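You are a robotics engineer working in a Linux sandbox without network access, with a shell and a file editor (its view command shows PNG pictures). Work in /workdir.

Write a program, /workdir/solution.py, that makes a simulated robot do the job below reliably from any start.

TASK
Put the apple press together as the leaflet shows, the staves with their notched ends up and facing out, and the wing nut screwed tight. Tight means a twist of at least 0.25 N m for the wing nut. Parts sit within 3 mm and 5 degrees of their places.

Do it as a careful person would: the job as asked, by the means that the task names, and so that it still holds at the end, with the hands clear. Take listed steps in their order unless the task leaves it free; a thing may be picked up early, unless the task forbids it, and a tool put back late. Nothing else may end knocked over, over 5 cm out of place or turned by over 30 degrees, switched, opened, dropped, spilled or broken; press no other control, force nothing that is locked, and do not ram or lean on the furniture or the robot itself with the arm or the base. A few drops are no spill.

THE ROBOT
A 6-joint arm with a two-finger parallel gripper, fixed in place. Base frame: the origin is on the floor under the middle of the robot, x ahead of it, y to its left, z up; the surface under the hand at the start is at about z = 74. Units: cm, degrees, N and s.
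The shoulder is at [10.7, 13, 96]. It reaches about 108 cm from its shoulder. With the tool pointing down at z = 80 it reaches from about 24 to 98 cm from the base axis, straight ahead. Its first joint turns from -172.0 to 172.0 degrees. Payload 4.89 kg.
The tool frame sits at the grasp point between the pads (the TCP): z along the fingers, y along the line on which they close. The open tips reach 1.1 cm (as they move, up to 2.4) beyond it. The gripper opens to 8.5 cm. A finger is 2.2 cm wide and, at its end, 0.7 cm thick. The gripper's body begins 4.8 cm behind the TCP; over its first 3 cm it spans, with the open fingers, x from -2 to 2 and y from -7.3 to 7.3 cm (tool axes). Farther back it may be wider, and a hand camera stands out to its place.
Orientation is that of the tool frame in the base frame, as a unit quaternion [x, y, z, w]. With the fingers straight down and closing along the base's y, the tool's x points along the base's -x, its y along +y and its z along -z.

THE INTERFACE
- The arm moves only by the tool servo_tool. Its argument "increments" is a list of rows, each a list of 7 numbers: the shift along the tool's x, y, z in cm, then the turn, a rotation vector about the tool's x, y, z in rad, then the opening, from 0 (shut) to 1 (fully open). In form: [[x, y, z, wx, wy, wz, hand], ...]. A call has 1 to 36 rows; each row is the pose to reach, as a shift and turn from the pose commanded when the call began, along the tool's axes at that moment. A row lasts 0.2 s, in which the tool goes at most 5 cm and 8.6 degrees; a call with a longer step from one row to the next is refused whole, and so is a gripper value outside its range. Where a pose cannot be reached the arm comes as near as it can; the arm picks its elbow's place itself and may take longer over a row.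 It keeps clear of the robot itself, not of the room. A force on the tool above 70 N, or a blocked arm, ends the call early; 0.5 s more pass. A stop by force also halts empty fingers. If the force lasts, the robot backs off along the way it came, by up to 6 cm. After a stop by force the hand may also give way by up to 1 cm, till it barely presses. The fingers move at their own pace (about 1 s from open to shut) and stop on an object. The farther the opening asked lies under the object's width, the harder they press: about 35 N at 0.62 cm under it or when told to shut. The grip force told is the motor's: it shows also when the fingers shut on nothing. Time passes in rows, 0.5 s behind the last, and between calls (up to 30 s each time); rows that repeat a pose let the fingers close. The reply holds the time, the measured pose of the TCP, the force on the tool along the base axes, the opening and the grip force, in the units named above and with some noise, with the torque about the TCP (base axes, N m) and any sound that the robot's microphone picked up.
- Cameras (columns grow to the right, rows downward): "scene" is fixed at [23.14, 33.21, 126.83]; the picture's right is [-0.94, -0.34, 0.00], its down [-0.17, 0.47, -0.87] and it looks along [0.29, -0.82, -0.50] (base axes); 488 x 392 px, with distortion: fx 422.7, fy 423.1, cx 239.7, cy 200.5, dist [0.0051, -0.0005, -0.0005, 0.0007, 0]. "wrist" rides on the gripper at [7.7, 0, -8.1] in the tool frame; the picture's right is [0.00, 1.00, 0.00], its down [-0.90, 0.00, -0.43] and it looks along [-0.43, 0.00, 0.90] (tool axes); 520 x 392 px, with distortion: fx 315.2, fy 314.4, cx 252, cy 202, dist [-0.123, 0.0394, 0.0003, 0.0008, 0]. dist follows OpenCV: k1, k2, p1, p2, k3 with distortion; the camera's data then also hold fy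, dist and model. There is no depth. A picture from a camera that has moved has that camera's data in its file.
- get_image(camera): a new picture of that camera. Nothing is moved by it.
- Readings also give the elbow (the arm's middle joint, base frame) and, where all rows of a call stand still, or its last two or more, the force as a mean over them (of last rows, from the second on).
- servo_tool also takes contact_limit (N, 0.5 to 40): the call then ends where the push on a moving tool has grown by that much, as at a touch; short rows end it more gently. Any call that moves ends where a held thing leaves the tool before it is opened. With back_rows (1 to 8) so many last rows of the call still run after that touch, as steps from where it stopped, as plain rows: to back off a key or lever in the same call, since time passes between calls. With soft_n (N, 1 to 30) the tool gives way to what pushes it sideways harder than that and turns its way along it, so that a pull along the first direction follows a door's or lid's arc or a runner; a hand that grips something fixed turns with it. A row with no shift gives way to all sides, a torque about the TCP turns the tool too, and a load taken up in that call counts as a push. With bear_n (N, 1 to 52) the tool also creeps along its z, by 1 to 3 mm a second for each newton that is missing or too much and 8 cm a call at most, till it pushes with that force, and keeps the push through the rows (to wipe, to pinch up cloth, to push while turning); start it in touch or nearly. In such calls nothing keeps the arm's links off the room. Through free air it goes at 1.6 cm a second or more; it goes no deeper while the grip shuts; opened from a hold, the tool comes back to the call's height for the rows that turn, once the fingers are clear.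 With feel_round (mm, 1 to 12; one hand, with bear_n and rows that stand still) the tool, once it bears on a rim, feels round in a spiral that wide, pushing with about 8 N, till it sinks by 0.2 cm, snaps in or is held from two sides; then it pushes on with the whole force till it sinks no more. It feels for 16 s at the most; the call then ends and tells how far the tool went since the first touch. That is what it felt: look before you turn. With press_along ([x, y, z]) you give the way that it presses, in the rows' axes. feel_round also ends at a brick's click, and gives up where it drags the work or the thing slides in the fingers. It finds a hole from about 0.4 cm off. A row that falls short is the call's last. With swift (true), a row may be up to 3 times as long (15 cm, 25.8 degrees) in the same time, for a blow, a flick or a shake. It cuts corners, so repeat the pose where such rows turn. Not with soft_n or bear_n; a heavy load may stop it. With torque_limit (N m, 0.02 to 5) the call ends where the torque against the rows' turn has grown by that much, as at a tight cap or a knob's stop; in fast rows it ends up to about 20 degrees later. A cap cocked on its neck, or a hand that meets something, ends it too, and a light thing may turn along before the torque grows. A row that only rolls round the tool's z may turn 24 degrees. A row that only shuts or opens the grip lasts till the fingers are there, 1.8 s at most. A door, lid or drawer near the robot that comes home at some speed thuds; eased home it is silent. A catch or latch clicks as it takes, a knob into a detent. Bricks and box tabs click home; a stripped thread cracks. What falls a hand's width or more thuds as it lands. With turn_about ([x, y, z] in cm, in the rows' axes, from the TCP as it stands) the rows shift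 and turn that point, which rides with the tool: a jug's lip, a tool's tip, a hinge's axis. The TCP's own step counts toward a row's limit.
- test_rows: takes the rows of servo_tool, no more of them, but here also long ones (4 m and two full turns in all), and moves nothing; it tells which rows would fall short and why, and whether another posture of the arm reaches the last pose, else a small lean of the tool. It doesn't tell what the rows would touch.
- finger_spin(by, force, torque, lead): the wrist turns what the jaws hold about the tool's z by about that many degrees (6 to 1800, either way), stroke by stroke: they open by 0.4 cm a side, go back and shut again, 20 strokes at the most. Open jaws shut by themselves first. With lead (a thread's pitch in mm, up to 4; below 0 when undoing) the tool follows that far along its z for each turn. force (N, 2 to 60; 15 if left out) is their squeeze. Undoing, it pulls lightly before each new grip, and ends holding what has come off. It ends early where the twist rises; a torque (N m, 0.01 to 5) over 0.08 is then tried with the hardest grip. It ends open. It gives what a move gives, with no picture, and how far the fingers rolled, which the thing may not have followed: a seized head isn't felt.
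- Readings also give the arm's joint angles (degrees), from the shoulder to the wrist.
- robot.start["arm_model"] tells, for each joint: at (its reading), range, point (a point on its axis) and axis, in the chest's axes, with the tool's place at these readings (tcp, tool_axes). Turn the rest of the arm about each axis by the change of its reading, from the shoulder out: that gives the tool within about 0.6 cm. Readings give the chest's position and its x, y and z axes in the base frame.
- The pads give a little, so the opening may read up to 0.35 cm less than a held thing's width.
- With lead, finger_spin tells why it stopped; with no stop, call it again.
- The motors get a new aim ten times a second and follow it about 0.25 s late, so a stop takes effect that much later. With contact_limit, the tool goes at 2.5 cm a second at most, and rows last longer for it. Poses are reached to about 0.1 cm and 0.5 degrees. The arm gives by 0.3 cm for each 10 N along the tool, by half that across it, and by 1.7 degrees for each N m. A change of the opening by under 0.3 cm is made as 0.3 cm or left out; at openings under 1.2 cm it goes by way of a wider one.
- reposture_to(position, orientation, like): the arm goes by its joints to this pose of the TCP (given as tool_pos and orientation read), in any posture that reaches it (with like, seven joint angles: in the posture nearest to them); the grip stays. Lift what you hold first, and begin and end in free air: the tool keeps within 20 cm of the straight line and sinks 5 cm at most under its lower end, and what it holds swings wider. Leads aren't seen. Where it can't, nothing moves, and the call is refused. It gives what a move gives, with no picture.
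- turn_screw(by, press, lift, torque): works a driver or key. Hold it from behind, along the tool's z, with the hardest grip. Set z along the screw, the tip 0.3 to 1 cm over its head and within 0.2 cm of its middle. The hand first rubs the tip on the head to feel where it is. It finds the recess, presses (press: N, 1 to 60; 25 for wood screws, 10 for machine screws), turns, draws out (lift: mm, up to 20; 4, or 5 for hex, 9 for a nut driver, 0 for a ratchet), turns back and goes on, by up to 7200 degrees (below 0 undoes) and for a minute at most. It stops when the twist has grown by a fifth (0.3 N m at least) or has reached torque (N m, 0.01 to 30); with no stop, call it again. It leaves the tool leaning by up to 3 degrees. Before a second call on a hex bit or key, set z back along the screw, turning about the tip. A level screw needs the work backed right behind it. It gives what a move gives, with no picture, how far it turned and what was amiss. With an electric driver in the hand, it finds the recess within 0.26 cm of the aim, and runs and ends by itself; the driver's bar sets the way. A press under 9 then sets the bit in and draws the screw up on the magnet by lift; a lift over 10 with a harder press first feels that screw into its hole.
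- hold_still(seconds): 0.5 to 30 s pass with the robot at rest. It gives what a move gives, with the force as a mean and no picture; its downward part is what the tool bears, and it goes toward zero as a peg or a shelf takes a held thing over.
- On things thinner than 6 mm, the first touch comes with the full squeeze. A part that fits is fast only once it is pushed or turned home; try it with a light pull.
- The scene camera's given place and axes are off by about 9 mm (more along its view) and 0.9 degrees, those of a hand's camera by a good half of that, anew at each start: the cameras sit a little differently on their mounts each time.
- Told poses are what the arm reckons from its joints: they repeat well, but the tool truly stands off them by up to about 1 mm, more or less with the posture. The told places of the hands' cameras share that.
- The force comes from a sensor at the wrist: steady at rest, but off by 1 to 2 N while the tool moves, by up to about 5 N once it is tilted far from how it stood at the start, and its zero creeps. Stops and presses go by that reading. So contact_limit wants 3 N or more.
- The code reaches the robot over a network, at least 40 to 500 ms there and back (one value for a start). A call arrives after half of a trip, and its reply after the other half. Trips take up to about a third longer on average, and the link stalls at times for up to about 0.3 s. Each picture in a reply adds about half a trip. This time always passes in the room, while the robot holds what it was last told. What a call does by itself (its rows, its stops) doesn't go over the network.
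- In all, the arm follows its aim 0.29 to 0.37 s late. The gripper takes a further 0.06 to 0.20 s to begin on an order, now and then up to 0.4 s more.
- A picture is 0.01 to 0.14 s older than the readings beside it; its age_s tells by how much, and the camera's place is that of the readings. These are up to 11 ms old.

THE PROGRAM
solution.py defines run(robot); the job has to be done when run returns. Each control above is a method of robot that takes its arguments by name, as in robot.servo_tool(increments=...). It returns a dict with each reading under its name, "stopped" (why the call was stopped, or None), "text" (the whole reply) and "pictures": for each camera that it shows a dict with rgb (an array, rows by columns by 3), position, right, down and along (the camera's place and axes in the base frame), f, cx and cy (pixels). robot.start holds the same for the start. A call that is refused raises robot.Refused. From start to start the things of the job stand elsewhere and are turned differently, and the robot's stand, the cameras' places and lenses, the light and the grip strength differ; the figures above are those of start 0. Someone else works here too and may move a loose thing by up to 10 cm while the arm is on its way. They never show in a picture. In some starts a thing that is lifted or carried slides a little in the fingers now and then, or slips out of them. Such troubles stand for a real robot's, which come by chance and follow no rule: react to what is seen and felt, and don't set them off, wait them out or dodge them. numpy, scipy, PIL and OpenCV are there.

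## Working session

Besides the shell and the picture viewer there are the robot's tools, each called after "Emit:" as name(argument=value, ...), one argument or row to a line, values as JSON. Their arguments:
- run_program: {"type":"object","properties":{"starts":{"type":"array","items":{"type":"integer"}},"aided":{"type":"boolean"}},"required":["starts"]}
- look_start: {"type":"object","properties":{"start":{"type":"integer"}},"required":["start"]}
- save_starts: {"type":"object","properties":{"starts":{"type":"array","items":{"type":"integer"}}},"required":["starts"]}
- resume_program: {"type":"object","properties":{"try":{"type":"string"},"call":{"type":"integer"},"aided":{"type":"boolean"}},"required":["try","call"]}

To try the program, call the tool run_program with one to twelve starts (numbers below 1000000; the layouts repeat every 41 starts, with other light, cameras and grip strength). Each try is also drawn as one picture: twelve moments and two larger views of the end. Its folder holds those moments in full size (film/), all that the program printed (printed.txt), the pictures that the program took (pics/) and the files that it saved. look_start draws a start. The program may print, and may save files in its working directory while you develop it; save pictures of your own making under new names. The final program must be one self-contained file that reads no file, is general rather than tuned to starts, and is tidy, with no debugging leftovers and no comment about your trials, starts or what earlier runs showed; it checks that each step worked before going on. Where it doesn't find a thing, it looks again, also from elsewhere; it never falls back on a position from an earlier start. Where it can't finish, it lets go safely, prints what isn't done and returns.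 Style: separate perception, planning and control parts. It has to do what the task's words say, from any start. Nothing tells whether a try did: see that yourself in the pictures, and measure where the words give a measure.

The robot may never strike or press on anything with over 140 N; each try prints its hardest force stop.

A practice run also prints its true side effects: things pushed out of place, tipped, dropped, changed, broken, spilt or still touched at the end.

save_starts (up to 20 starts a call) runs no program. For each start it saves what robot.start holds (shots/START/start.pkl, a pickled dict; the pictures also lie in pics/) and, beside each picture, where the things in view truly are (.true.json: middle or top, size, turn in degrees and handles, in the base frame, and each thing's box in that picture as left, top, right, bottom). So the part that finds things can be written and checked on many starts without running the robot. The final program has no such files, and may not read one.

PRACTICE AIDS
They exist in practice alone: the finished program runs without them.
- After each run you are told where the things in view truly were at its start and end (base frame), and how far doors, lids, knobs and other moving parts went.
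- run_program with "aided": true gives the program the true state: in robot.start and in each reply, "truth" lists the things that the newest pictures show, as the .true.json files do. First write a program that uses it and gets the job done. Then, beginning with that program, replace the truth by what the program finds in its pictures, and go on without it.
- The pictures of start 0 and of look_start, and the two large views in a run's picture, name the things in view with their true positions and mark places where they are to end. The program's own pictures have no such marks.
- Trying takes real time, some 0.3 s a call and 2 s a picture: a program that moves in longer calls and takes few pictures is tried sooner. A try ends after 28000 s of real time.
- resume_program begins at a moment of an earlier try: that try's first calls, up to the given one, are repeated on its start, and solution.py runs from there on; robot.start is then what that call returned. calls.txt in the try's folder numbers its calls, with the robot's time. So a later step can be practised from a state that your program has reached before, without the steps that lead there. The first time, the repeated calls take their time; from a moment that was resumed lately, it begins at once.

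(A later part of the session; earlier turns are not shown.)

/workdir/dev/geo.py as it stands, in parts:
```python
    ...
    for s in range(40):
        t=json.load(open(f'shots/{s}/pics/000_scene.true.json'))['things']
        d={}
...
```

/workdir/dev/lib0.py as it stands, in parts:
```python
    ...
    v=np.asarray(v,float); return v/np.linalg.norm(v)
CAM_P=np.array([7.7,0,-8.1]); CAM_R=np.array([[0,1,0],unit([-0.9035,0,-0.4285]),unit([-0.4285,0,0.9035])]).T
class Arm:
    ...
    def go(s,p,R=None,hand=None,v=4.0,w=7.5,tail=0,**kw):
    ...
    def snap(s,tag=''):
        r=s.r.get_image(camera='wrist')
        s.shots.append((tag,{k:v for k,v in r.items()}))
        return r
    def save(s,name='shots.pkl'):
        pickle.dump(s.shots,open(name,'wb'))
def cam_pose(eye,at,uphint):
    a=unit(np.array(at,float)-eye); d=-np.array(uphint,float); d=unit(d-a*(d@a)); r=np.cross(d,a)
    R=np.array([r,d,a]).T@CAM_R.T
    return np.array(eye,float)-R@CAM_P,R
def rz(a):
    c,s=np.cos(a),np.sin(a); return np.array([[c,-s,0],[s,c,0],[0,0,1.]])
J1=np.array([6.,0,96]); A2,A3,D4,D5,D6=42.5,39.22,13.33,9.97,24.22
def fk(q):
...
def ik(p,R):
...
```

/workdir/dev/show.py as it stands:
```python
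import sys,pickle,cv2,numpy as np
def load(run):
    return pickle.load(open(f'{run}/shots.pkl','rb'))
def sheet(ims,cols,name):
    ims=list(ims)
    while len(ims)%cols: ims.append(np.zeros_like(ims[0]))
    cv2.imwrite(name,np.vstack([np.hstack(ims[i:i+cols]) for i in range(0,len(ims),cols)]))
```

```bash
cd /workdir; python3 - <<'E'
import sys; sys.path.insert(0,'dev')
from lib0 import *
np.set_printoptions(precision=4,suppress=True,linewidth=150)
for s in range(0,40,4):
    d=pickle.load(open(f'shots/{s}/start.pkl','rb')); m=d['arm_model']; c=d['pictures']['wrist']
    R=np.array(m['tool_axes']).T; p=np.array(d['tool_pos'])
    print(R.T@(c['position']-p), R.T@c['right'], R.T@c['along'])
E
sed -i 's/A2,A3,D4,D5,D6=42.5,39.22,13.33,9.97,24.22/A2,A3,D4,D5,D6=42.5,39.22,13.39,10.0,24.2/' dev/lib0.py
cat >> dev/lib0.py <<'E'
def view_pose(at,dist,az,el):
    """camera looks at `at` heading az (deg), el degrees below the horizon; camera on the low side"""
    az,el=np.radians(az),np.radians(el)
    h=np.array([np.cos(az),np.sin(az),0]); a=np.cos(el)*h-np.sin(el)*np.array([0,0,1.])
    d=np.sin(el)*h+np.cos(el)*np.array([0,0,1.])
    return cam_pose(np.array(at)-a*dist,at,-d)
def ok(p,R):
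    q=ik(p,R)
    return q is not None and 8<q[2]<160 and abs(q[5])<172 and 15<q[4]<165
def jgo(A,p,R,hand=None):
    """joint-space move"""
    if hand is not None: A.hand=hand
    q0=ik(A.p,A.R); q1=ik(p,R)
    n=1
    while True:
        P=[fk(q0+(q1-q0)*i/n) for i in range(n+1)]
        if all(np.linalg.norm(a[0]-b[0])<4.5 and Rot.from_matrix(a[1].T@b[1]).magnitude()<0.135 for a,b in zip(P,P[1:])): break
        n+=1
    P=P[1:]
    while P:
        p0,R0=A.p,A.R; k=min(len(P),20)
        rows=[list(R0.T@(a-p0))+list(Rot.from_matrix(R0.T@b).as_rotvec())+[A.hand] for a,b in P[:k]]
        A.last=A.r.servo_tool(increments=rows); P=P[k:]
        if A.last['stopped']: print(A.last['text']); return
def hop(A,p,R,z=103):
    if A.p[2]<z-1: A.go([*A.p[:2],z])
    jgo(A,np.array([*p[:2],max(z,p[2])]),R)
    A.go(p,R,tail=1)
E
cp dev/lib0.py solution.py; cat >> solution.py <<'E'
def run(robot):
    A=Arm(robot)
    T={}
    for o in robot.start['truth']: T.setdefault(o['name'],[]).append(o)
    def look(tag,at,dist,az,el,zmin=0):
        p,R=view_pose(at,dist,az,el)
        if not ok(p,R) or p[2]<zmin: print('skip',tag,az,el,p,ik(p,R)); return
        hop(A,p,R); A.snap(tag); print(tag,az,el,A.p)
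    b=np.array(T['press base'][0]['centre'][:2]+[78.])
    for az in (-130,-40,50):
        look('base',b,34,az,65,97)
        look('base',b,24,az,45,85)
    look('base',b+[-4,0,0],32,-40,90,97)
    for az in (-130,-40):
        look('spindle',b+[0,0,14],16,az,50,90)
    for n,d in (('steel strainer',17),('iron hoop',22),('beech follower',24),('pressing block',17),('wing nut',16)):
        c=np.array(T[n][0]['centre']); a=np.degrees(np.arctan2(c[1],c[0]-6))
        for az,el in ((a,65),(a-70,55),(a,42),(a,88)):
            if n=='pressing block' and el==42: continue
            look(n,c,d+(3 if el==42 else 0),az,el)
    A.save()
E
python3 - <<'E'
import sys,json; sys.path.insert(0,'dev')
from lib0 import *
for s in range(40):
    t=json.load(open(f'shots/{s}/pics/000_scene.true.json'))['things']
    P=np.array([o['centre'][:2] for o in t]); N=[o['name'] for o in t]
    out=[]
    for n in ('wing nut','brass collar','pressing block','press base'):
        i=N.index(n); D=np.linalg.norm(P-P[i],axis=1)
        out.append(round(min(D[j] for j in range(len(N)) if N[j]=='oak stave'),1))
    S=P[[j for j in range(len(N)) if N[j]=='oak stave']]; D=np.linalg.norm(S[:,None]-S,axis=2)+np.eye(8)*99
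    print(s,out,D.min().round(1),end=' | ')
E
```

```text
[ 7.6876  0.0292 -8.0423] [ 0.0027  1.     -0.001 ] [-0.4282  0.0021  0.9036]
[ 7.6712  0.015  -8.0085] [0.0004 1.     0.0007] [-0.4296 -0.0005  0.903 ]
[ 7.6392  0.0393 -8.0708] [0.0001 1.     0.0002] [-0.4308 -0.0003  0.9024]
[ 7.6701  0.0332 -8.0309] [-0.0009  1.      0.0007] [-0.4293 -0.0011  0.9032]
[ 7.6592  0.0324 -8.0108] [-0.0011  1.      0.0006] [-0.4299 -0.001   0.9028]
[ 7.6573 -0.011  -8.0431] [ 0.0007  1.     -0.0007] [-0.4304  0.001   0.9026]
[ 7.7292  0.0371 -8.0108] [-0.0016  1.     -0.0003] [-0.4289 -0.0004  0.9033]
[ 7.7124 -0.0477 -8.0777] [-0.0003  1.      0.0003] [-0.4312 -0.0004  0.9023]
[ 7.6673 -0.0182 -8.0331] [0.0014 1.     0.0009] [-0.4314 -0.0002  0.9022]
[ 7.662  -0.0062 -8.0577] [-0.0001  1.     -0.0015] [-0.4297  0.0013  0.9029]
0 [np.float64(12.5), np.float64(7.0), np.float64(10.8), np.float64(16.5)] 11.2 | 1 [np.float64(11.6), np.float64(8.7), np.float64(13.1), np.float64(15.0)] 10.2 | 2 [np.float64(8.5), np.float64(14.4), np.float64(10.4), np.float64(17.6)] 5.5 | 3 [np.float64(8.1), np.float64(12.9), np.float64(7.8), np.float64(17.8)] 6.1 | 4 [np.float64(8.8), np.float64(6.9), np.float64(5.7), np.float64(16.5)] 6.7 | 5 [np.float64(9.3), np.float64(8.1), np.float64(7.6), np.float64(15.5)] 5.0 | 6 [np.float64(8.5), np.float64(19.0), np.float64(9.2), np.float64(16.6)] 8.2 | 7 [np.float64(13.4), np.float64(10.7), np.float64(11.1), np.float64(18.3)] 4.4 | 8 [np.float64(9.0), np.float64(12.7), np.float64(17.9), np.float64(18.2)] 7.1 | 9 [np.float64(11.4), np.float64(18.1), np.float64(7.3), np.float64(18.3)] 8.4 | 10 [np.float64(9.6), np.float64(7.3), np.float64(10.9), np.float64(14.2)] 5.8 | 11 [np.float64(20.6), np.float64(5.6), np.float64(7.7), np.float64(14.2)] 5.7 | 12 [np.float64(11.3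), np.float64(7.0), np.float64(7.3), np.float64(21.9)] 6.9 | 13 [np.float64(9.8), np.float64(12.2), np.float64(9.5), np.float64(18.8)] 7.8 | 14 [np.float64(14.6), np.float64(6.4), np.float64(29.1), np.float64(17.6)] 5.7 | 15 [np.float64(9.4), np.float64(7.0), np.float64(22.5), np.float64(12.4)] 6.4 | 16 [np.float64(8.8), np.float64(7.5), np.float64(8.5), np.float64(17.2)] 7.2 | 17 [np.float64(7.7), np.float64(10.4), np.float64(7.9), np.float64(18.7)] 6.9 | 18 [np.float64(10.7), np.float64(6.9), np.float64(18.6), np.float64(15.4)] 7.4 | 19 [np.float64(9.6), np.float64(10.2), np.float64(17.2), np.float64(12.9)] 6.1 | 20 [np.float64(8.6), np.float64(5.7), np.float64(8.2), np.float64(16.7)] 5.8 | 21 [np.float64(8.9), np.float64(8.3), np.float64(12.9), np.float64(16.3)] 6.0 | 22 [np.float64(18.9), np.float64(14.0), np.float64(9.0), np.float64(16.9)] 5.5 | 23 [np.float64(11.1), np.float64(12.7), np.float64(8.8), np.float64(17.8)] 6.9 | 24 [np.float64(11.2), np.float64(6.9), np.float64(11.5), np.float64(18.6)] 5.7 | 25 [np.float64(13.0), np.float64(9.6), np.float64(21.1), np.float64(16.5)] 4.9 | 26 [np.float64(7.1), np.float64(8.4), np.float64(6.7), np.float64(15.8)] 7.2 | 27 [np.float64(12.3), np.float64(8.5), np.float64(9.1), np.float64(17.8)] 7.1 | 28 [np.float64(9.7), np.float64(14.8), np.float64(17.6), np.float64(18.4)] 5.2 | 29 [np.float64(7.4), np.float64(15.4), np.float64(7.9), np.float64(17.1)] 5.2 | 30 [np.float64(9.7), np.float64(8.7), np.float64(7.7), np.float64(25.8)] 5.5 | 31 [np.float64(13.1), np.float64(20.6), np.float64(12.2), np.float64(16.3)] 6.0 | 32 [np.float64(5.4), np.float64(18.1), np.float64(14.9), np.float64(15.8)] 5.1 | 33 [np.float64(11.0), np.float64(12.5), np.float64(13.7), np.float64(19.1)] 10.2 | 34 [np.float64(8.9), np.float64(17.2), np.float64(7.1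), np.float64(12.7)] 7.3 | 35 [np.float64(8.9), np.float64(10.5), np.float64(10.0), np.float64(18.5)] 7.2 | 36 [np.float64(8.6), np.float64(21.8), np.float64(11.1), np.float64(15.5)] 6.3 | 37 [np.float64(7.3), np.float64(21.7), np.float64(11.7), np.float64(14.6)] 8.1 | 38 [np.float64(11.1), np.float64(10.0), np.float64(9.0), np.float64(17.9)] 5.8 | 39 [np.float64(10.8), np.float64(7.8), np.float64(8.5), np.float64(16.5)] 6.0 | 
```

```bash
cd /workdir; sed -i "s/if n=='pressing block' and el==42: continue/if n in ('pressing block','wing nut') and el==42: az+=90/" solution.py; sed -i 's/^CAM_P=np.array(\[7.7,0,-8.1\])/CAM_P=np.array([7.675,0,-8.04])/; s/unit(\[-0.9035,0,-0.4285\]),unit(\[-0.4285,0,0.9035\])/unit([-0.9029,0,-0.4299]),unit([-0.4299,0,0.9029])/' dev/lib0.py; grep CAM_P= dev/lib0.py
```

```text
CAM_P=np.array([7.675,0,-8.04]); CAM_R=np.array([[0,1,0],unit([-0.9029,0,-0.4299]),unit([-0.4299,0,0.9029])]).T
```

Emit:
run_program(
  starts=[7],
  aided=true,
)

```text
start 7: the program crashed; ended at 51 s after 37 calls; force stops 0; side effects: none; picture: runs/005_start7/film.png
truly, at the start (base frame, cm): press base middle [53.4, -42.1, 84.0], turned -82.0 degrees; oak stave middle [44.6, -1.9, 79.5], turned -5.0 degrees; oak stave middle [45.5, -13.6, 79.5], turned -75.0 degrees; oak stave middle [65.0, -21.3, 79.5], turned -98.0 degrees; oak stave middle [57.2, -0.8, 79.5], turned 116.0 degrees; oak stave middle [79.2, -22.1, 79.5], turned -166.0 degrees; oak stave middle [42.5, -23.0, 79.5], turned 177.0 degrees; oak stave middle [41.7, -15.9, 79.5], turned -80.0 degrees; oak stave middle [37.3, -33.4, 79.5], turned 169.0 degrees; steel strainer middle [60.3, -70.3, 75.2], turned 128.0 degrees; iron hoop middle [42.2, -69.5, 74.9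], turned -90.0 degrees; beech follower middle [60.1, -90.0, 78.6], turned 99.0 degrees; pressing block middle [36.2, -44.4, 75.2], turned 66.0 degrees; brass collar middle [31.4, -12.9, 74.6], turned -59.0 degrees; wing nut middle [70.5, 0.7, 75.2], turned 6.0 degrees; stave holder middle [56.0, -18.0, 75.3], turned -90.0 degrees
truly, at the end (base frame, cm): press base middle [53.4, -42.1, 84.0], turned -82.0 degrees; oak stave middle [44.6, -1.9, 79.5], turned -5.0 degrees; oak stave middle [45.5, -13.6, 79.5], turned -75.0 degrees; oak stave middle [65.0, -21.3, 79.5], turned -98.0 degrees; oak stave middle [57.2, -0.8, 79.5], turned 116.0 degrees; oak stave middle [79.2, -22.1, 79.5], turned -166.0 degrees; oak stave middle [42.5, -23.0, 79.5], turned 177.0 degrees; oak stave middle [41.7, -15.9, 79.5], turned -80.0 degrees; oak stave middle [37.3, -33.4, 79.5], turned 169.0 degrees; steel strainer middle [60.3, -70.3, 75.2], turned 128.0 degrees; iron hoop middle [42.2, -69.5, 74.9], turned -90.0 degrees; beech follower middle [60.1, -90.0, 78.6], turned 99.0 degrees; pressing block middle [36.2, -44.4, 75.2], turned 66.0 degrees; brass collar middle [31.4, -12.9, 74.6], turned -59.0 degrees; wing nut middle [70.5, 0.7, 75.2], turned 6.0 degrees; stave holder middle [56.0, -18.0, 75.3], turned -90.0 degrees
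base -130 65 [ 57.68 -36.98 100.65]
base -130 45 [ 57.78 -36.73  89.82]
base -40 65 [ 48.2  -37.81 100.6 ]
base -40 45 [ 48.11 -37.58  89.93]
base 50 65 [ 49.08 -47.26 100.69]
base 50 45 [ 48.9  -47.34  89.84]
base -40 90 [ 52.03 -44.26  99.38]
spindle -130 50 [ 53.88 -41.47  98.41]
spindle -40 50 [ 52.77 -41.6   98.33]
Traceback (most recent call last):
  File "solution.py", line 107, in run
    look(n,c,d+(3 if el==42 else 0),az,el)
    ~~~~^^^^^^^^^^^^^^^^^^^^^^^^^^^^^^^^^^
  File "solution.py", line 95, in look
    hop(A,p,R); A.snap(tag); print(tag,az,el,A.p)
    ~~~^^^^^^^
  File "solution.py", line 86, in hop
    jgo(A,np.array([*p[:2],max(z,p[2])]),R)
    ~~~^^^^^^^^^^^^^^^^^^^^^^^^^^^^^^^^^^^^
  File "solution.py", line 75, in jgo
    P=[fk(q0+(q1-q0)*i/n) for i in range(n+1)]
              ~~^~~
TypeError: unsupported operand type(s) for -: 'NoneType' and 'float'
```

```bash
cd /workdir; python3 - <<'E'
s=open('dev/lib0.py').read()
old=s[s.index('def hop('):]
new='''def hop(A,p,R,z=103):
    z0=z
    while not ok(np.array([*A.p[:2],z0]),A.R) and z0>A.p[2]: z0-=1
    if A.p[2]<z0-1: A.go([*A.p[:2],z0])
    while not ok(np.array([*p[:2],z]),R) and z>p[2]: z-=1
    jgo(A,np.array([*p[:2],max(z,p[2])]),R)
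    A.go(p,R,tail=1)
'''
open('dev/lib0.py','w').write(s.replace(old,new))
t=open('solution.py').read(); t=t[t.index('def run('):]
a=t.index("    for az in (-130,-40,50)"); b=t.index("    for n,d in")
open('solution.py','w').write(open('dev/lib0.py').read()+t[:a]+t[b:])
E
cat >> dev/show.py <<'E'
import glob,json,os
def pics(run,cam='wrist'):
    out=[]
    for f in sorted(glob.glob(f'{run}/pics/*_{cam}.png')):
        c=json.load(open(f[:-3]+'json')); c={k:(np.array(v) if isinstance(v,list) else v) for k,v in c.items()}
        c['rgb']=cv2.imread(f)[:,:,::-1].copy(); c['name']=os.path.basename(f); out.append(c)
    return out
def crop(c,u,v,w,h,k):
    M=np.array([[k,0,-k*(u-w/2)],[0,k,-k*(v-h/2)]],float)
    return cv2.warpAffine(c['rgb'][:,:,::-1].copy(),M,(int(w*k),int(h*k)),flags=cv2.INTER_CUBIC)
E
python3 - <<'E'
import sys; sys.path.insert(0,'dev')
from show import *
P=pics('runs/005_start7'); print([p['name'] for p in P])
sheet([crop(P[i],252,190,300,260,3.2) for i in (3,4,7,9)],2,'v/a.png')
E
```

```text
['000_wrist.png', '005_wrist.png', '010_wrist.png', '015_wrist.png', '019_wrist.png', '024_wrist.png', '029_wrist.png', '034_wrist.png', '039_wrist.png', '044_wrist.png']
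```

View /workdir/v/a.png

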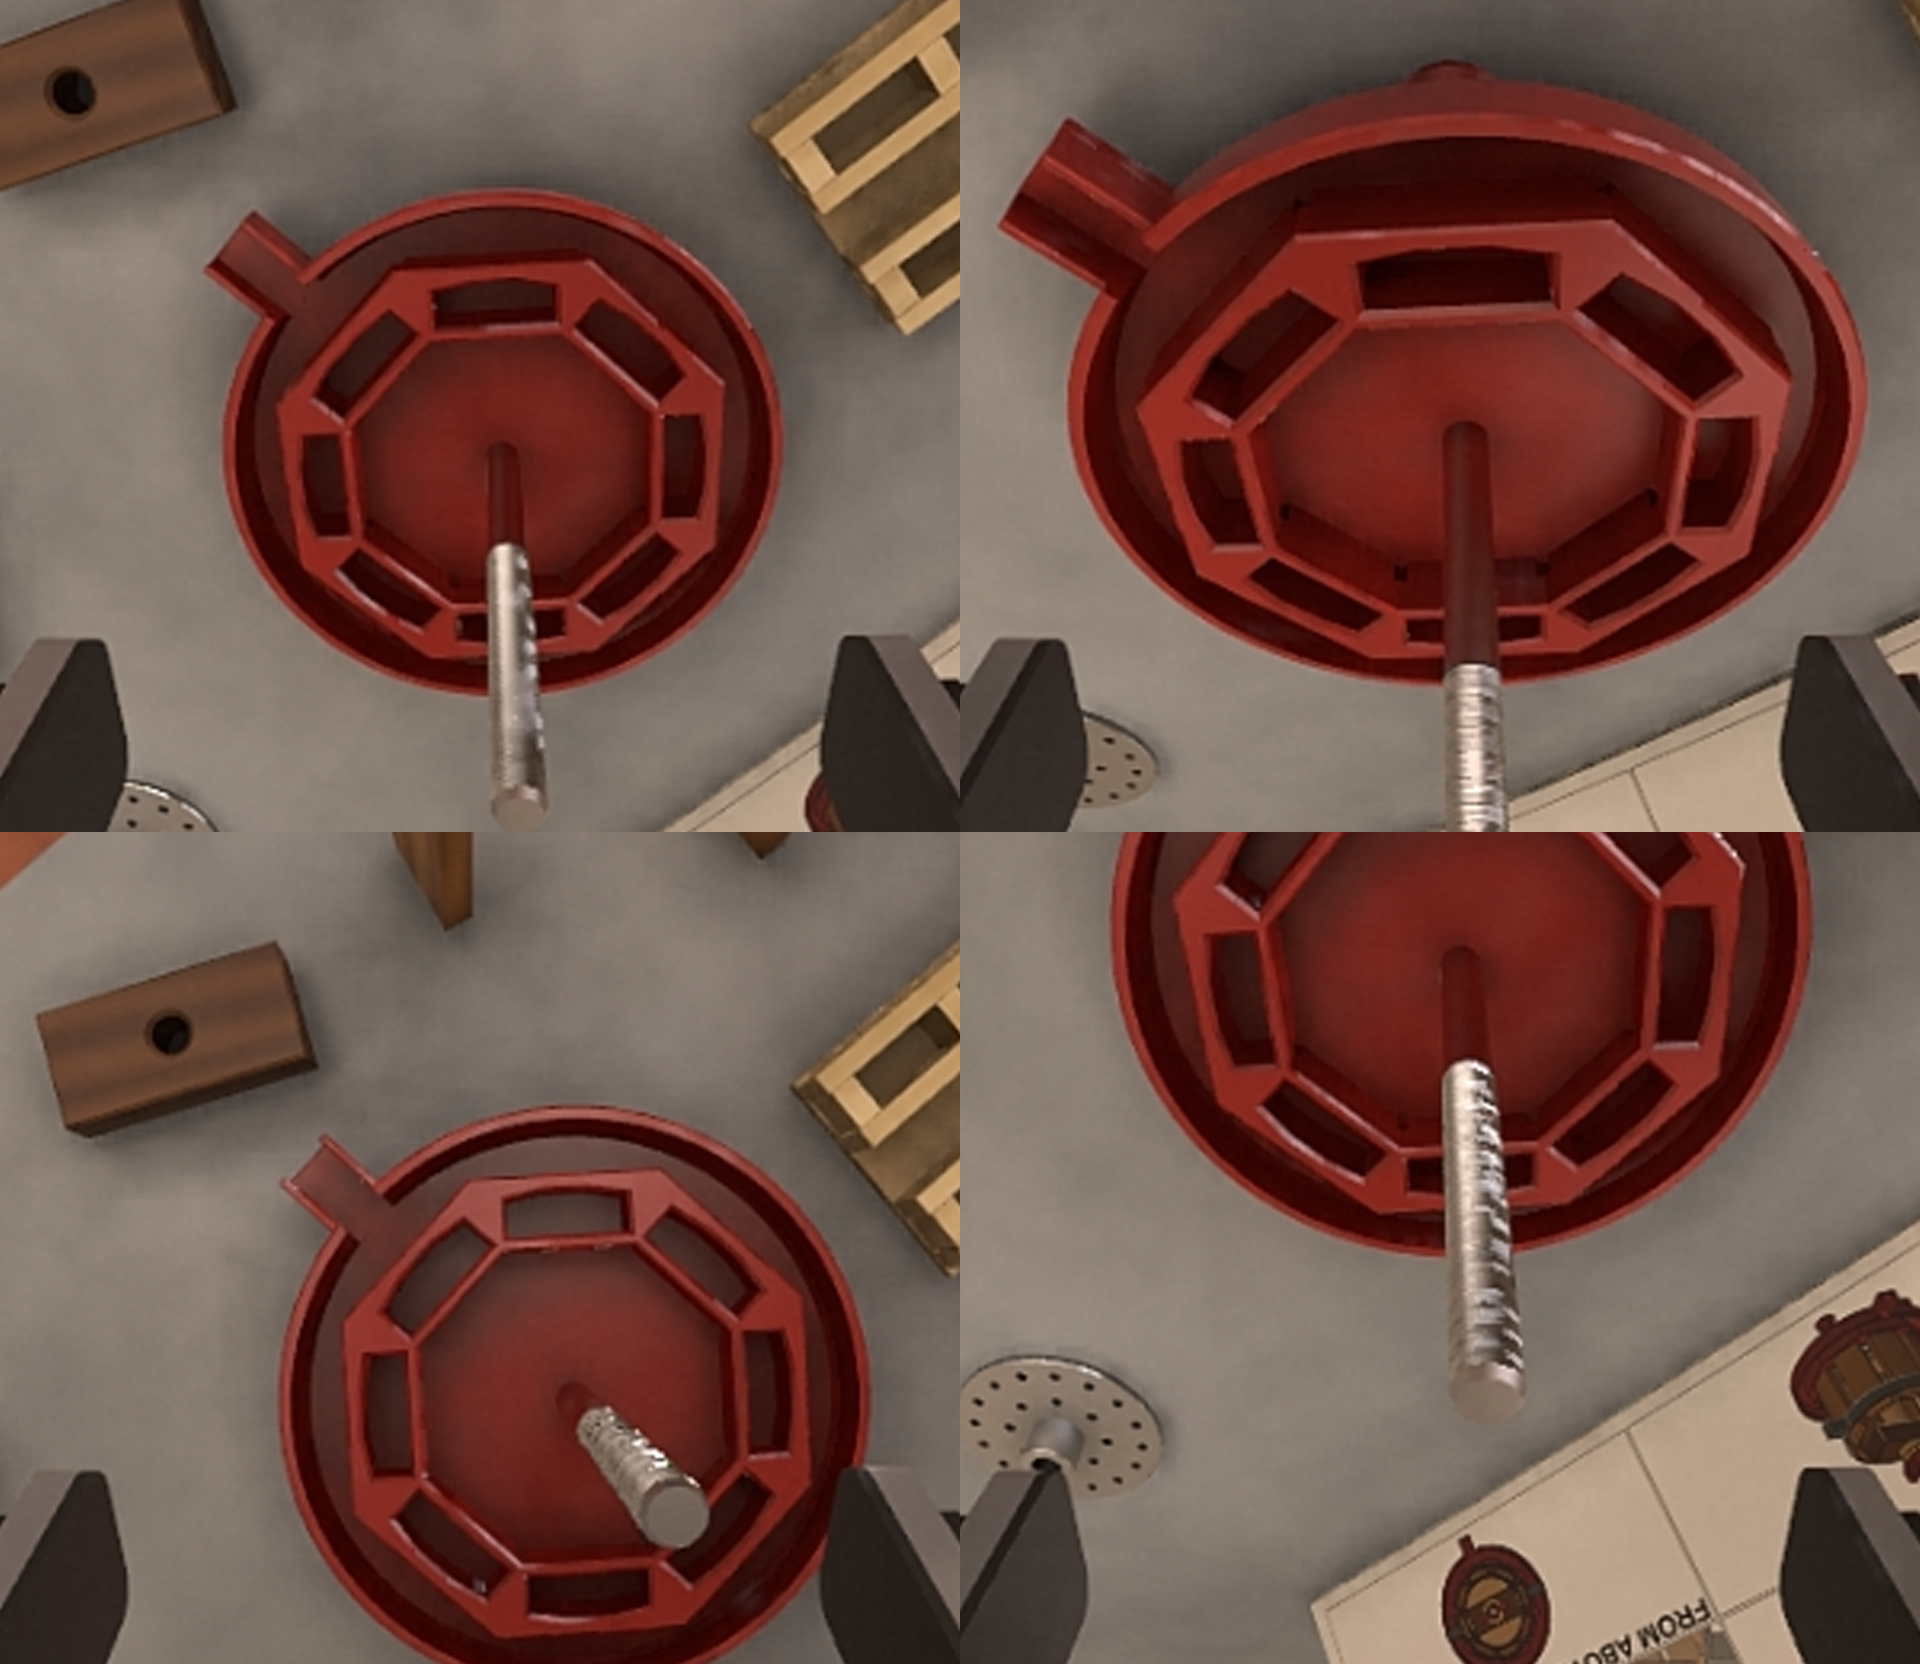

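Emit:
run_program(
  starts=[7],
  aided=true,
)

```text
start 7: the program ran to its end; ended at 109 s after 62 calls; force stops 0; side effects: none; picture: runs/006_start7/film.png
truly, at the start (base frame, cm): press base middle [53.4, -42.1, 84.0], turned -82.0 degrees; oak stave middle [44.6, -1.9, 79.5], turned -5.0 degrees; oak stave middle [45.5, -13.6, 79.5], turned -75.0 degrees; oak stave middle [65.0, -21.3, 79.5], turned -98.0 degrees; oak stave middle [57.2, -0.8, 79.5], turned 116.0 degrees; oak stave middle [79.2, -22.1, 79.5], turned -166.0 degrees; oak stave middle [42.5, -23.0, 79.5], turned 177.0 degrees; oak stave middle [41.7, -15.9, 79.5], turned -80.0 degrees; oak stave middle [37.3, -33.4, 79.5], turned 169.0 degrees; steel strainer middle [60.3, -70.3, 75.2], turned 128.0 degrees; iron hoop middle [42.2, -69.5, 74.9], turned -90.0 degrees; beech follower middle [60.1, -90.0, 78.6], turned 99.0 degrees; pressing block middle [36.2, -44.4, 75.2], turned 66.0 degrees; brass collar middle [31.4, -12.9, 74.6], turned -59.0 degrees; wing nut middle [70.5, 0.7, 75.2], turned 6.0 degrees; stave holder middle [56.0, -18.0, 75.3], turned -90.0 degrees
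truly, at the end (base frame, cm): press base middle [53.4, -42.1, 84.0], turned -82.0 degrees; oak stave middle [44.6, -1.9, 79.5], turned -5.0 degrees; oak stave middle [45.5, -13.6, 79.5], turned -75.0 degrees; oak stave middle [65.0, -21.3, 79.5], turned -98.0 degrees; oak stave middle [57.2, -0.8, 79.5], turned 116.0 degrees; oak stave middle [79.2, -22.1, 79.5], turned -166.0 degrees; oak stave middle [42.5, -23.0, 79.5], turned 177.0 degrees; oak stave middle [41.7, -15.9, 79.5], turned -80.0 degrees; oak stave middle [37.3, -33.4, 79.5], turned 169.0 degrees; steel strainer middle [60.3, -70.3, 75.2], turned 128.0 degrees; iron hoop middle [42.2, -69.5, 74.9], turned -90.0 degrees; beech follower middle [60.1, -90.0, 78.6], turned 99.0 degrees; pressing block middle [36.2, -44.4, 75.2], turned 66.0 degrees; brass collar middle [31.4, -12.9, 74.6], turned -59.0 degrees; wing nut middle [70.5, 0.7, 75.2], turned 6.0 degrees; stave holder middle [56.0, -18.0, 75.3], turned -90.0 degrees
steel strainer -52.317359277962055 65 [ 60.53 -70.64  82.42]
steel strainer -122.31735927796205 55 [ 60.72 -69.58  82.55]
steel strainer -52.317359277962055 42 [ 57.46 -66.57  84.16]
skip steel strainer -52.317359277962055 88 [ 62.28446441 -72.8692053   81.7587175 ] None
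iron hoop -62.48664637922559 65 [ 41.44 -68.05  86.85]
iron hoop -132.4866463792256 55 [ 44.76 -66.77  86.17]
iron hoop -62.48664637922559 42 [ 38.28 -62.05  87.16]
skip iron hoop -62.48664637922559 88 [ 43.61906765 -72.22445309  86.45567163] None
skip beech follower -58.98945613591792 65 [ 58.79515119 -87.82927185  92.24994342] None
skip beech follower -128.98945613591792 55 [ 63.16065474 -86.21898369  91.60276719] None
beech follower -58.98945613591792 42 [ 55.05 -81.45  92.21]
skip beech follower -58.98945613591792 88 [ 61.64665543 -92.57299424  92.15445329] None
pressing block -55.777239129208134 65 [ 36.39 -44.8   82.46]
pressing block -125.77723912920814 55 [ 36.71 -43.8   82.4 ]
pressing block 34.222760870791866 42 [ 32.32 -47.01  84.11]
pressing block -55.777239129208134 88 [ 37.91 -47.04  81.76]
wing nut 0.6217902503770318 65 [71.3   0.59 81.56]
wing nut -69.37820974962297 55 [70.46  0.85 81.68]
wing nut 90.62179025037703 42 [70.48 -3.28 83.37]
wing nut 0.6217902503770318 88 [73.72  0.73 80.74]
```

```bash
cd /workdir; python3 - <<'E'
import sys; sys.path.insert(0,'dev')
from show import *
P=pics('runs/006_start7')[1:]; print([p['name'] for p in P])
L=[crop(P[0],252,202,200,200,2.5),crop(P[2],252,202,200,200,2.5),crop(P[3],252,202,330,330,500/330),crop(P[5],252,202,330,330,500/330),
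crop(P[6],252,202,200,200,2.5),crop(P[7],252,202,200,200,2.5),crop(P[11],252,202,140,140,500/140),crop(P[12],252,202,140,140,500/140),crop(P[13],252,202,140,140,500/140),crop(P[14],252,202,140,140,500/140),crop(P[13],260,196,520,520,500/520),crop(P[9],260,196,520,520,500/520)]
sheet([cv2.resize(l,(500,500)) for l in L],4,'v/a.png')
E
```

```text
['005_wrist.png', '010_wrist.png', '015_wrist.png', '020_wrist.png', '025_wrist.png', '030_wrist.png', '035_wrist.png', '040_wrist.png', '045_wrist.png', '051_wrist.png', '057_wrist.png', '062_wrist.png', '067_wrist.png', '073_wrist.png', '078_wrist.png']
```

View /workdir/v/a.png

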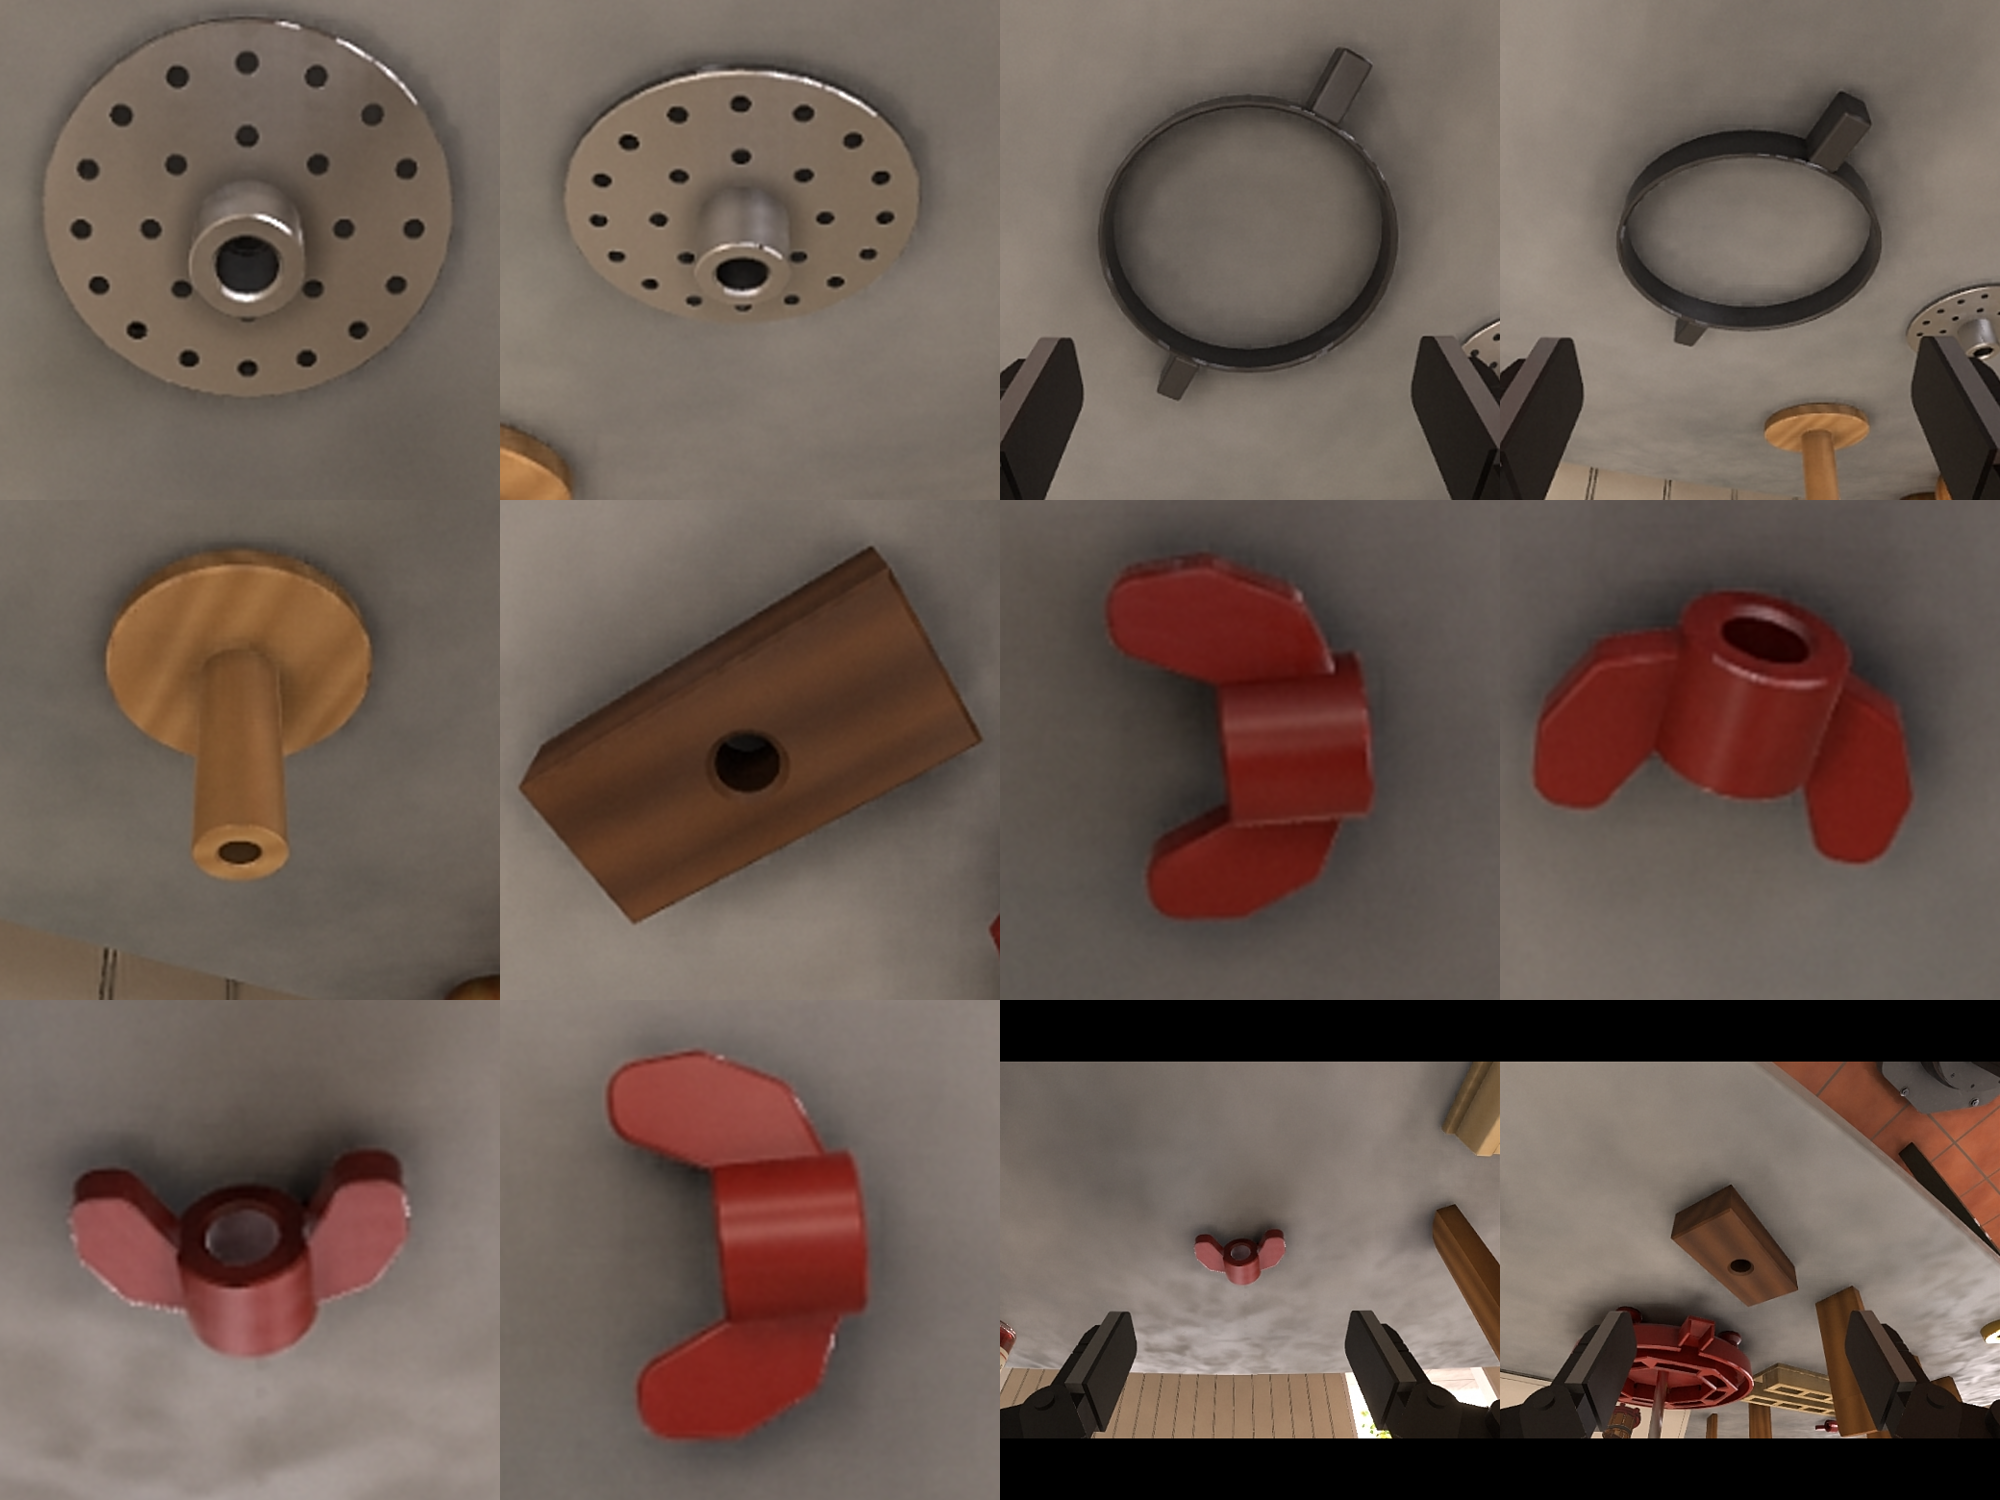

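```bash
cd /workdir; cp dev/lib0.py solution.py; cat >> solution.py <<'E'
def run(robot):
    A=Arm(robot)
    T={}
    for o in robot.start['truth']: T.setdefault(o['name'],[]).append(o)
    def look(tag,at,dist,az,el,zmin=0):
        p,R=view_pose(at,dist,az,el)
        if not ok(p,R) or p[2]<zmin: print('skip',tag,az,el,p,ik(p,R)); return
        hop(A,p,R); A.snap(tag); print(tag,az,el,A.p)
    s=[o for o in T['oak stave'] if abs(o['centre'][0]-63.9)<.5][0]
    c=np.array(s['centre'])
    for az,el in ((-2,30),(-2,55),(88,35),(-92,35),(43,40),(-47,40)):
        look('stave',c+[0,0,3.5],16,az,el,85)
    look('stave',c+[0,0,5.5],15,0,90,85)
    c=np.array(T['brass collar'][0]['centre'])
    for az,el in ((-30,75),(-120,75),(-30,55)):
        look('collar',c,23,az,el,87)
    # the hand before the scene camera
    sc=robot.start['pictures']['scene']
    at=sc['position']+sc['along']*42+sc['down']*4
    at[2]=104
    az=np.arctan2(sc['along'][1],sc['along'][0])
    D=np.diag([-1.,1,-1])
    for a,h in ((az,1),(az,0.15),(az+np.pi/2,0.15)):
        R=rz(a)@D
        hop(A,at,R); A.go(at,R,hand=h,tail=6); robot.get_image(camera='scene'); A.snap('hand'); print(A.last['text'])
    A.save()
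E
```

```text
(no output)
```

Emit:
run_program(
  starts=[0],
  aided=true,
)

```text
start 0: the program ran to its end; ended at 91 s after 52 calls; force stops 0; side effects: none; picture: runs/007_start0/film.png
truly, at the start (base frame, cm): press base middle [42.8, -50.6, 84.0], turned -87.0 degrees; oak stave middle [63.9, -5.3, 79.5], turned 178.0 degrees; oak stave middle [30.9, -35.3, 79.5], turned 139.0 degrees; oak stave middle [71.0, -21.6, 79.5], turned -147.0 degrees; oak stave middle [53.4, -63.9, 79.5], turned 16.0 degrees; oak stave middle [42.0, -34.1, 79.5], turned -80.0 degrees; oak stave middle [65.1, -33.9, 79.5], turned 36.0 degrees; oak stave middle [35.2, -11.9, 79.5], turned 49.0 degrees; oak stave middle [45.7, -18.5, 79.5], turned 165.0 degrees; steel strainer middle [63.6, -44.2, 75.2], turned 86.0 degrees; iron hoop middle [36.7, -83.2, 74.9], turned -157.0 degrees; beech follower middle [65.9, -75.0, 78.6], turned -47.0 degrees; pressing block middle [35.8, -22.8, 75.2], turned -95.0 degrees; brass collar middle [45.4, -25.5, 74.6], turned -110.0 degrees; wing nut middle [48.1, -6.2, 75.2], turned -160.0 degrees; stave holder middle [56.0, -23.0, 75.3], turned -90.0 degrees
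truly, at the end (base frame, cm): press base middle [42.8, -50.6, 84.0], turned -87.0 degrees; oak stave middle [63.9, -5.3, 79.5], turned 178.0 degrees; oak stave middle [30.9, -35.3, 79.5], turned 139.0 degrees; oak stave middle [71.0, -21.6, 79.5], turned -147.0 degrees; oak stave middle [42.0, -34.1, 79.5], turned -80.0 degrees; oak stave middle [65.1, -33.9, 79.5], turned 36.0 degrees; oak stave middle [35.2, -11.9, 79.5], turned 49.0 degrees; oak stave middle [45.7, -18.5, 79.5], turned 165.0 degrees; steel strainer middle [63.6, -44.2, 75.2], turned 86.0 degrees; iron hoop middle [36.7, -83.2, 74.9], turned -157.0 degrees; beech follower middle [65.9, -75.0, 78.6], turned -47.0 degrees; pressing block middle [35.8, -22.8, 75.2], turned -95.0 degrees; brass collar middle [45.4, -25.5, 74.6], turned -110.0 degrees; wing nut middle [48.1, -6.2, 75.2], turned -160.0 degrees; stave holder middle [56.0, -23.0, 75.3], turned -90.0 degrees
stave -2 30 [60.92 -5.17 88.7 ]
stave -2 55 [63.69 -5.29 89.42]
stave 88 35 [63.81 -7.8  88.93]
stave -92 35 [64.   -2.85 88.95]
stave 43 40 [62.51 -6.62 89.16]
stave -47 40 [62.57 -3.91 89.16]
stave 0 90 [67.33 -5.29 89.4 ]
collar -30 75 [ 45.47 -25.58  87.48]
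collar -120 75 [ 45.34 -25.58  87.48]
skip collar -30 55 [ 41.68392168 -23.35452118  86.78361514] [-53.80986636   0.50148976 137.98739971 147.22946556  86.16383319
 -23.51658151]
t: 76.5
tool_pos: [34.71, 0.87, 103.98]
orientation: [0.576, 0.818, 0.003, 0.002]
contact_force: [0.0, -0.3, -0.1]
mean force: [0.0, -0.33, -0.25]
wrist_torque: [0.06, 0.02, 0.01]
opening: 8.51
grip_force: 0.1
joint angles: [-26.4, -34.2, 0.0, 128.6, 94.7, 89.7, 43.9]
elbow: [-15.09, 11.19, 131.2]
joints allow a turn about the tool's z of: [130.0, -220.0]
chest position: [0.02, 0.0, 95.99]
chest axes: [[1.0, 0.0, 0.0], [0.0, 1.0, 0.0], [0.0, 0.0, 1.0]]
t: 82.3
tool_pos: [34.6, 0.82, 104.07]
orientation: [0.577, 0.817, -0.001, -0.001]
contact_force: [-0.2, 0.0, 0.1]
mean force: [-0.14, -0.07, 0.13]
wrist_torque: [0.01, -0.02, 0.01]
opening: 1.32
grip_force: 0.1
joint angles: [-26.2, -34.0, 0.0, 128.3, 94.3, 90.1, 44.4]
elbow: [-15.01, 11.1, 131.18]
joints allow a turn about the tool's z of: [130.0, -220.0]
chest position: [0.02, 0.0, 95.99]
chest axes: [[1.0, 0.0, 0.0], [0.0, 1.0, 0.0], [0.0, 0.0, 1.0]]
t: 90.2
tool_pos: [34.7, 0.8, 104.01]
orientation: [-0.169, 0.986, 0.0, 0.0]
contact_force: [-0.7, -0.3, -0.2]
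mean force: [-0.63, -0.07, -0.13]
wrist_torque: [0.03, -0.12, 0.0]
opening: 1.32
grip_force: 0.0
joint angles: [-26.2, -33.9, 0.0, 128.4, 94.6, 90.0, -45.7]
elbow: [-14.99, 11.09, 131.29]
joints allow a turn about the tool's z of: [220.0, -130.0]
chest position: [0.02, 0.0, 95.99]
chest axes: [[1.0, 0.0, 0.0], [0.0, 1.0, 0.0], [0.0, 0.0, 1.0]]
```

```bash
cd /workdir; cat >> dev/show.py <<'E'
def proj(c,P):
    P=np.asarray(P,float).reshape(-1,3); Q=(P-c['position'])@np.array([c['right'],c['down'],c['along']]).T
    x,y=Q[:,0]/Q[:,2],Q[:,1]/Q[:,2]; k1,k2,p1,p2,_=c['dist']; r=x*x+y*y; g=1+k1*r+k2*r*r
    return np.c_[c['f']*(x*g+2*p1*x*y+p2*(r+2*x*x))+c['cx'],c['fy']*(y*g+p1*(r+2*y*y)+2*p2*x*y)+c['cy']]
def ortho(c,o,ex,ey,w,h,k):
    """resample the picture on the plane through o: ex to the right, ey up, k px per cm, with a cm grid of ticks"""
    a=(np.arange(int(w*k))+.5)/k-w/2; b=h/2-(np.arange(int(h*k))+.5)/k
    P=np.asarray(o,float)+a[None,:,None]*np.asarray(ex,float)+b[:,None,None]*np.asarray(ey,float)
    U=proj(c,P).reshape(len(b),len(a),2).astype(np.float32)
    im=cv2.remap(c['rgb'][:,:,::-1].copy(),U[...,0],U[...,1],cv2.INTER_CUBIC)
    for i in range(-int(w/2),int(w/2)+1):
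        for j in range(-int(h/2),int(h/2)+1):
            cv2.circle(im,(int((i+w/2)*k),int((h/2-j)*k)),2 if i or j else 4,(255,255,0),-1)
    return im
E
python3 - <<'E'
import sys; sys.path.insert(0,'dev')
from show import *
P=pics('runs/007_start0')[1:]; print([p['name'] for p in P])
L=[crop(P[i],252,170,170,240,2.6) for i in range(6)]+[crop(P[6],252,202,106.25,150,4.16),crop(P[7],252,202,85,120,5.2)]
sheet([cv2.resize(l,(442,624)) for l in L],4,'v/a.png')
from lib0 import *
S=pics('runs/007_start0','scene')[1:]; H=[r for t,r in load('runs/007_start0') if t=='hand']
az=np.arctan2(S[0]['along'][1],S[0]['along'][0]); ex=np.array([np.sin(az),-np.cos(az),0])
sheet([ortho(c,[34.7,0.85,113],ex,[0,0,1],24,28,26) for c in S],3,'v/b.png')
E
```

```text
['003_wrist.png', '008_wrist.png', '014_wrist.png', '020_wrist.png', '026_wrist.png', '031_wrist.png', '036_wrist.png', '041_wrist.png', '046_wrist.png', '053_wrist.png', '059_wrist.png', '065_wrist.png']
```

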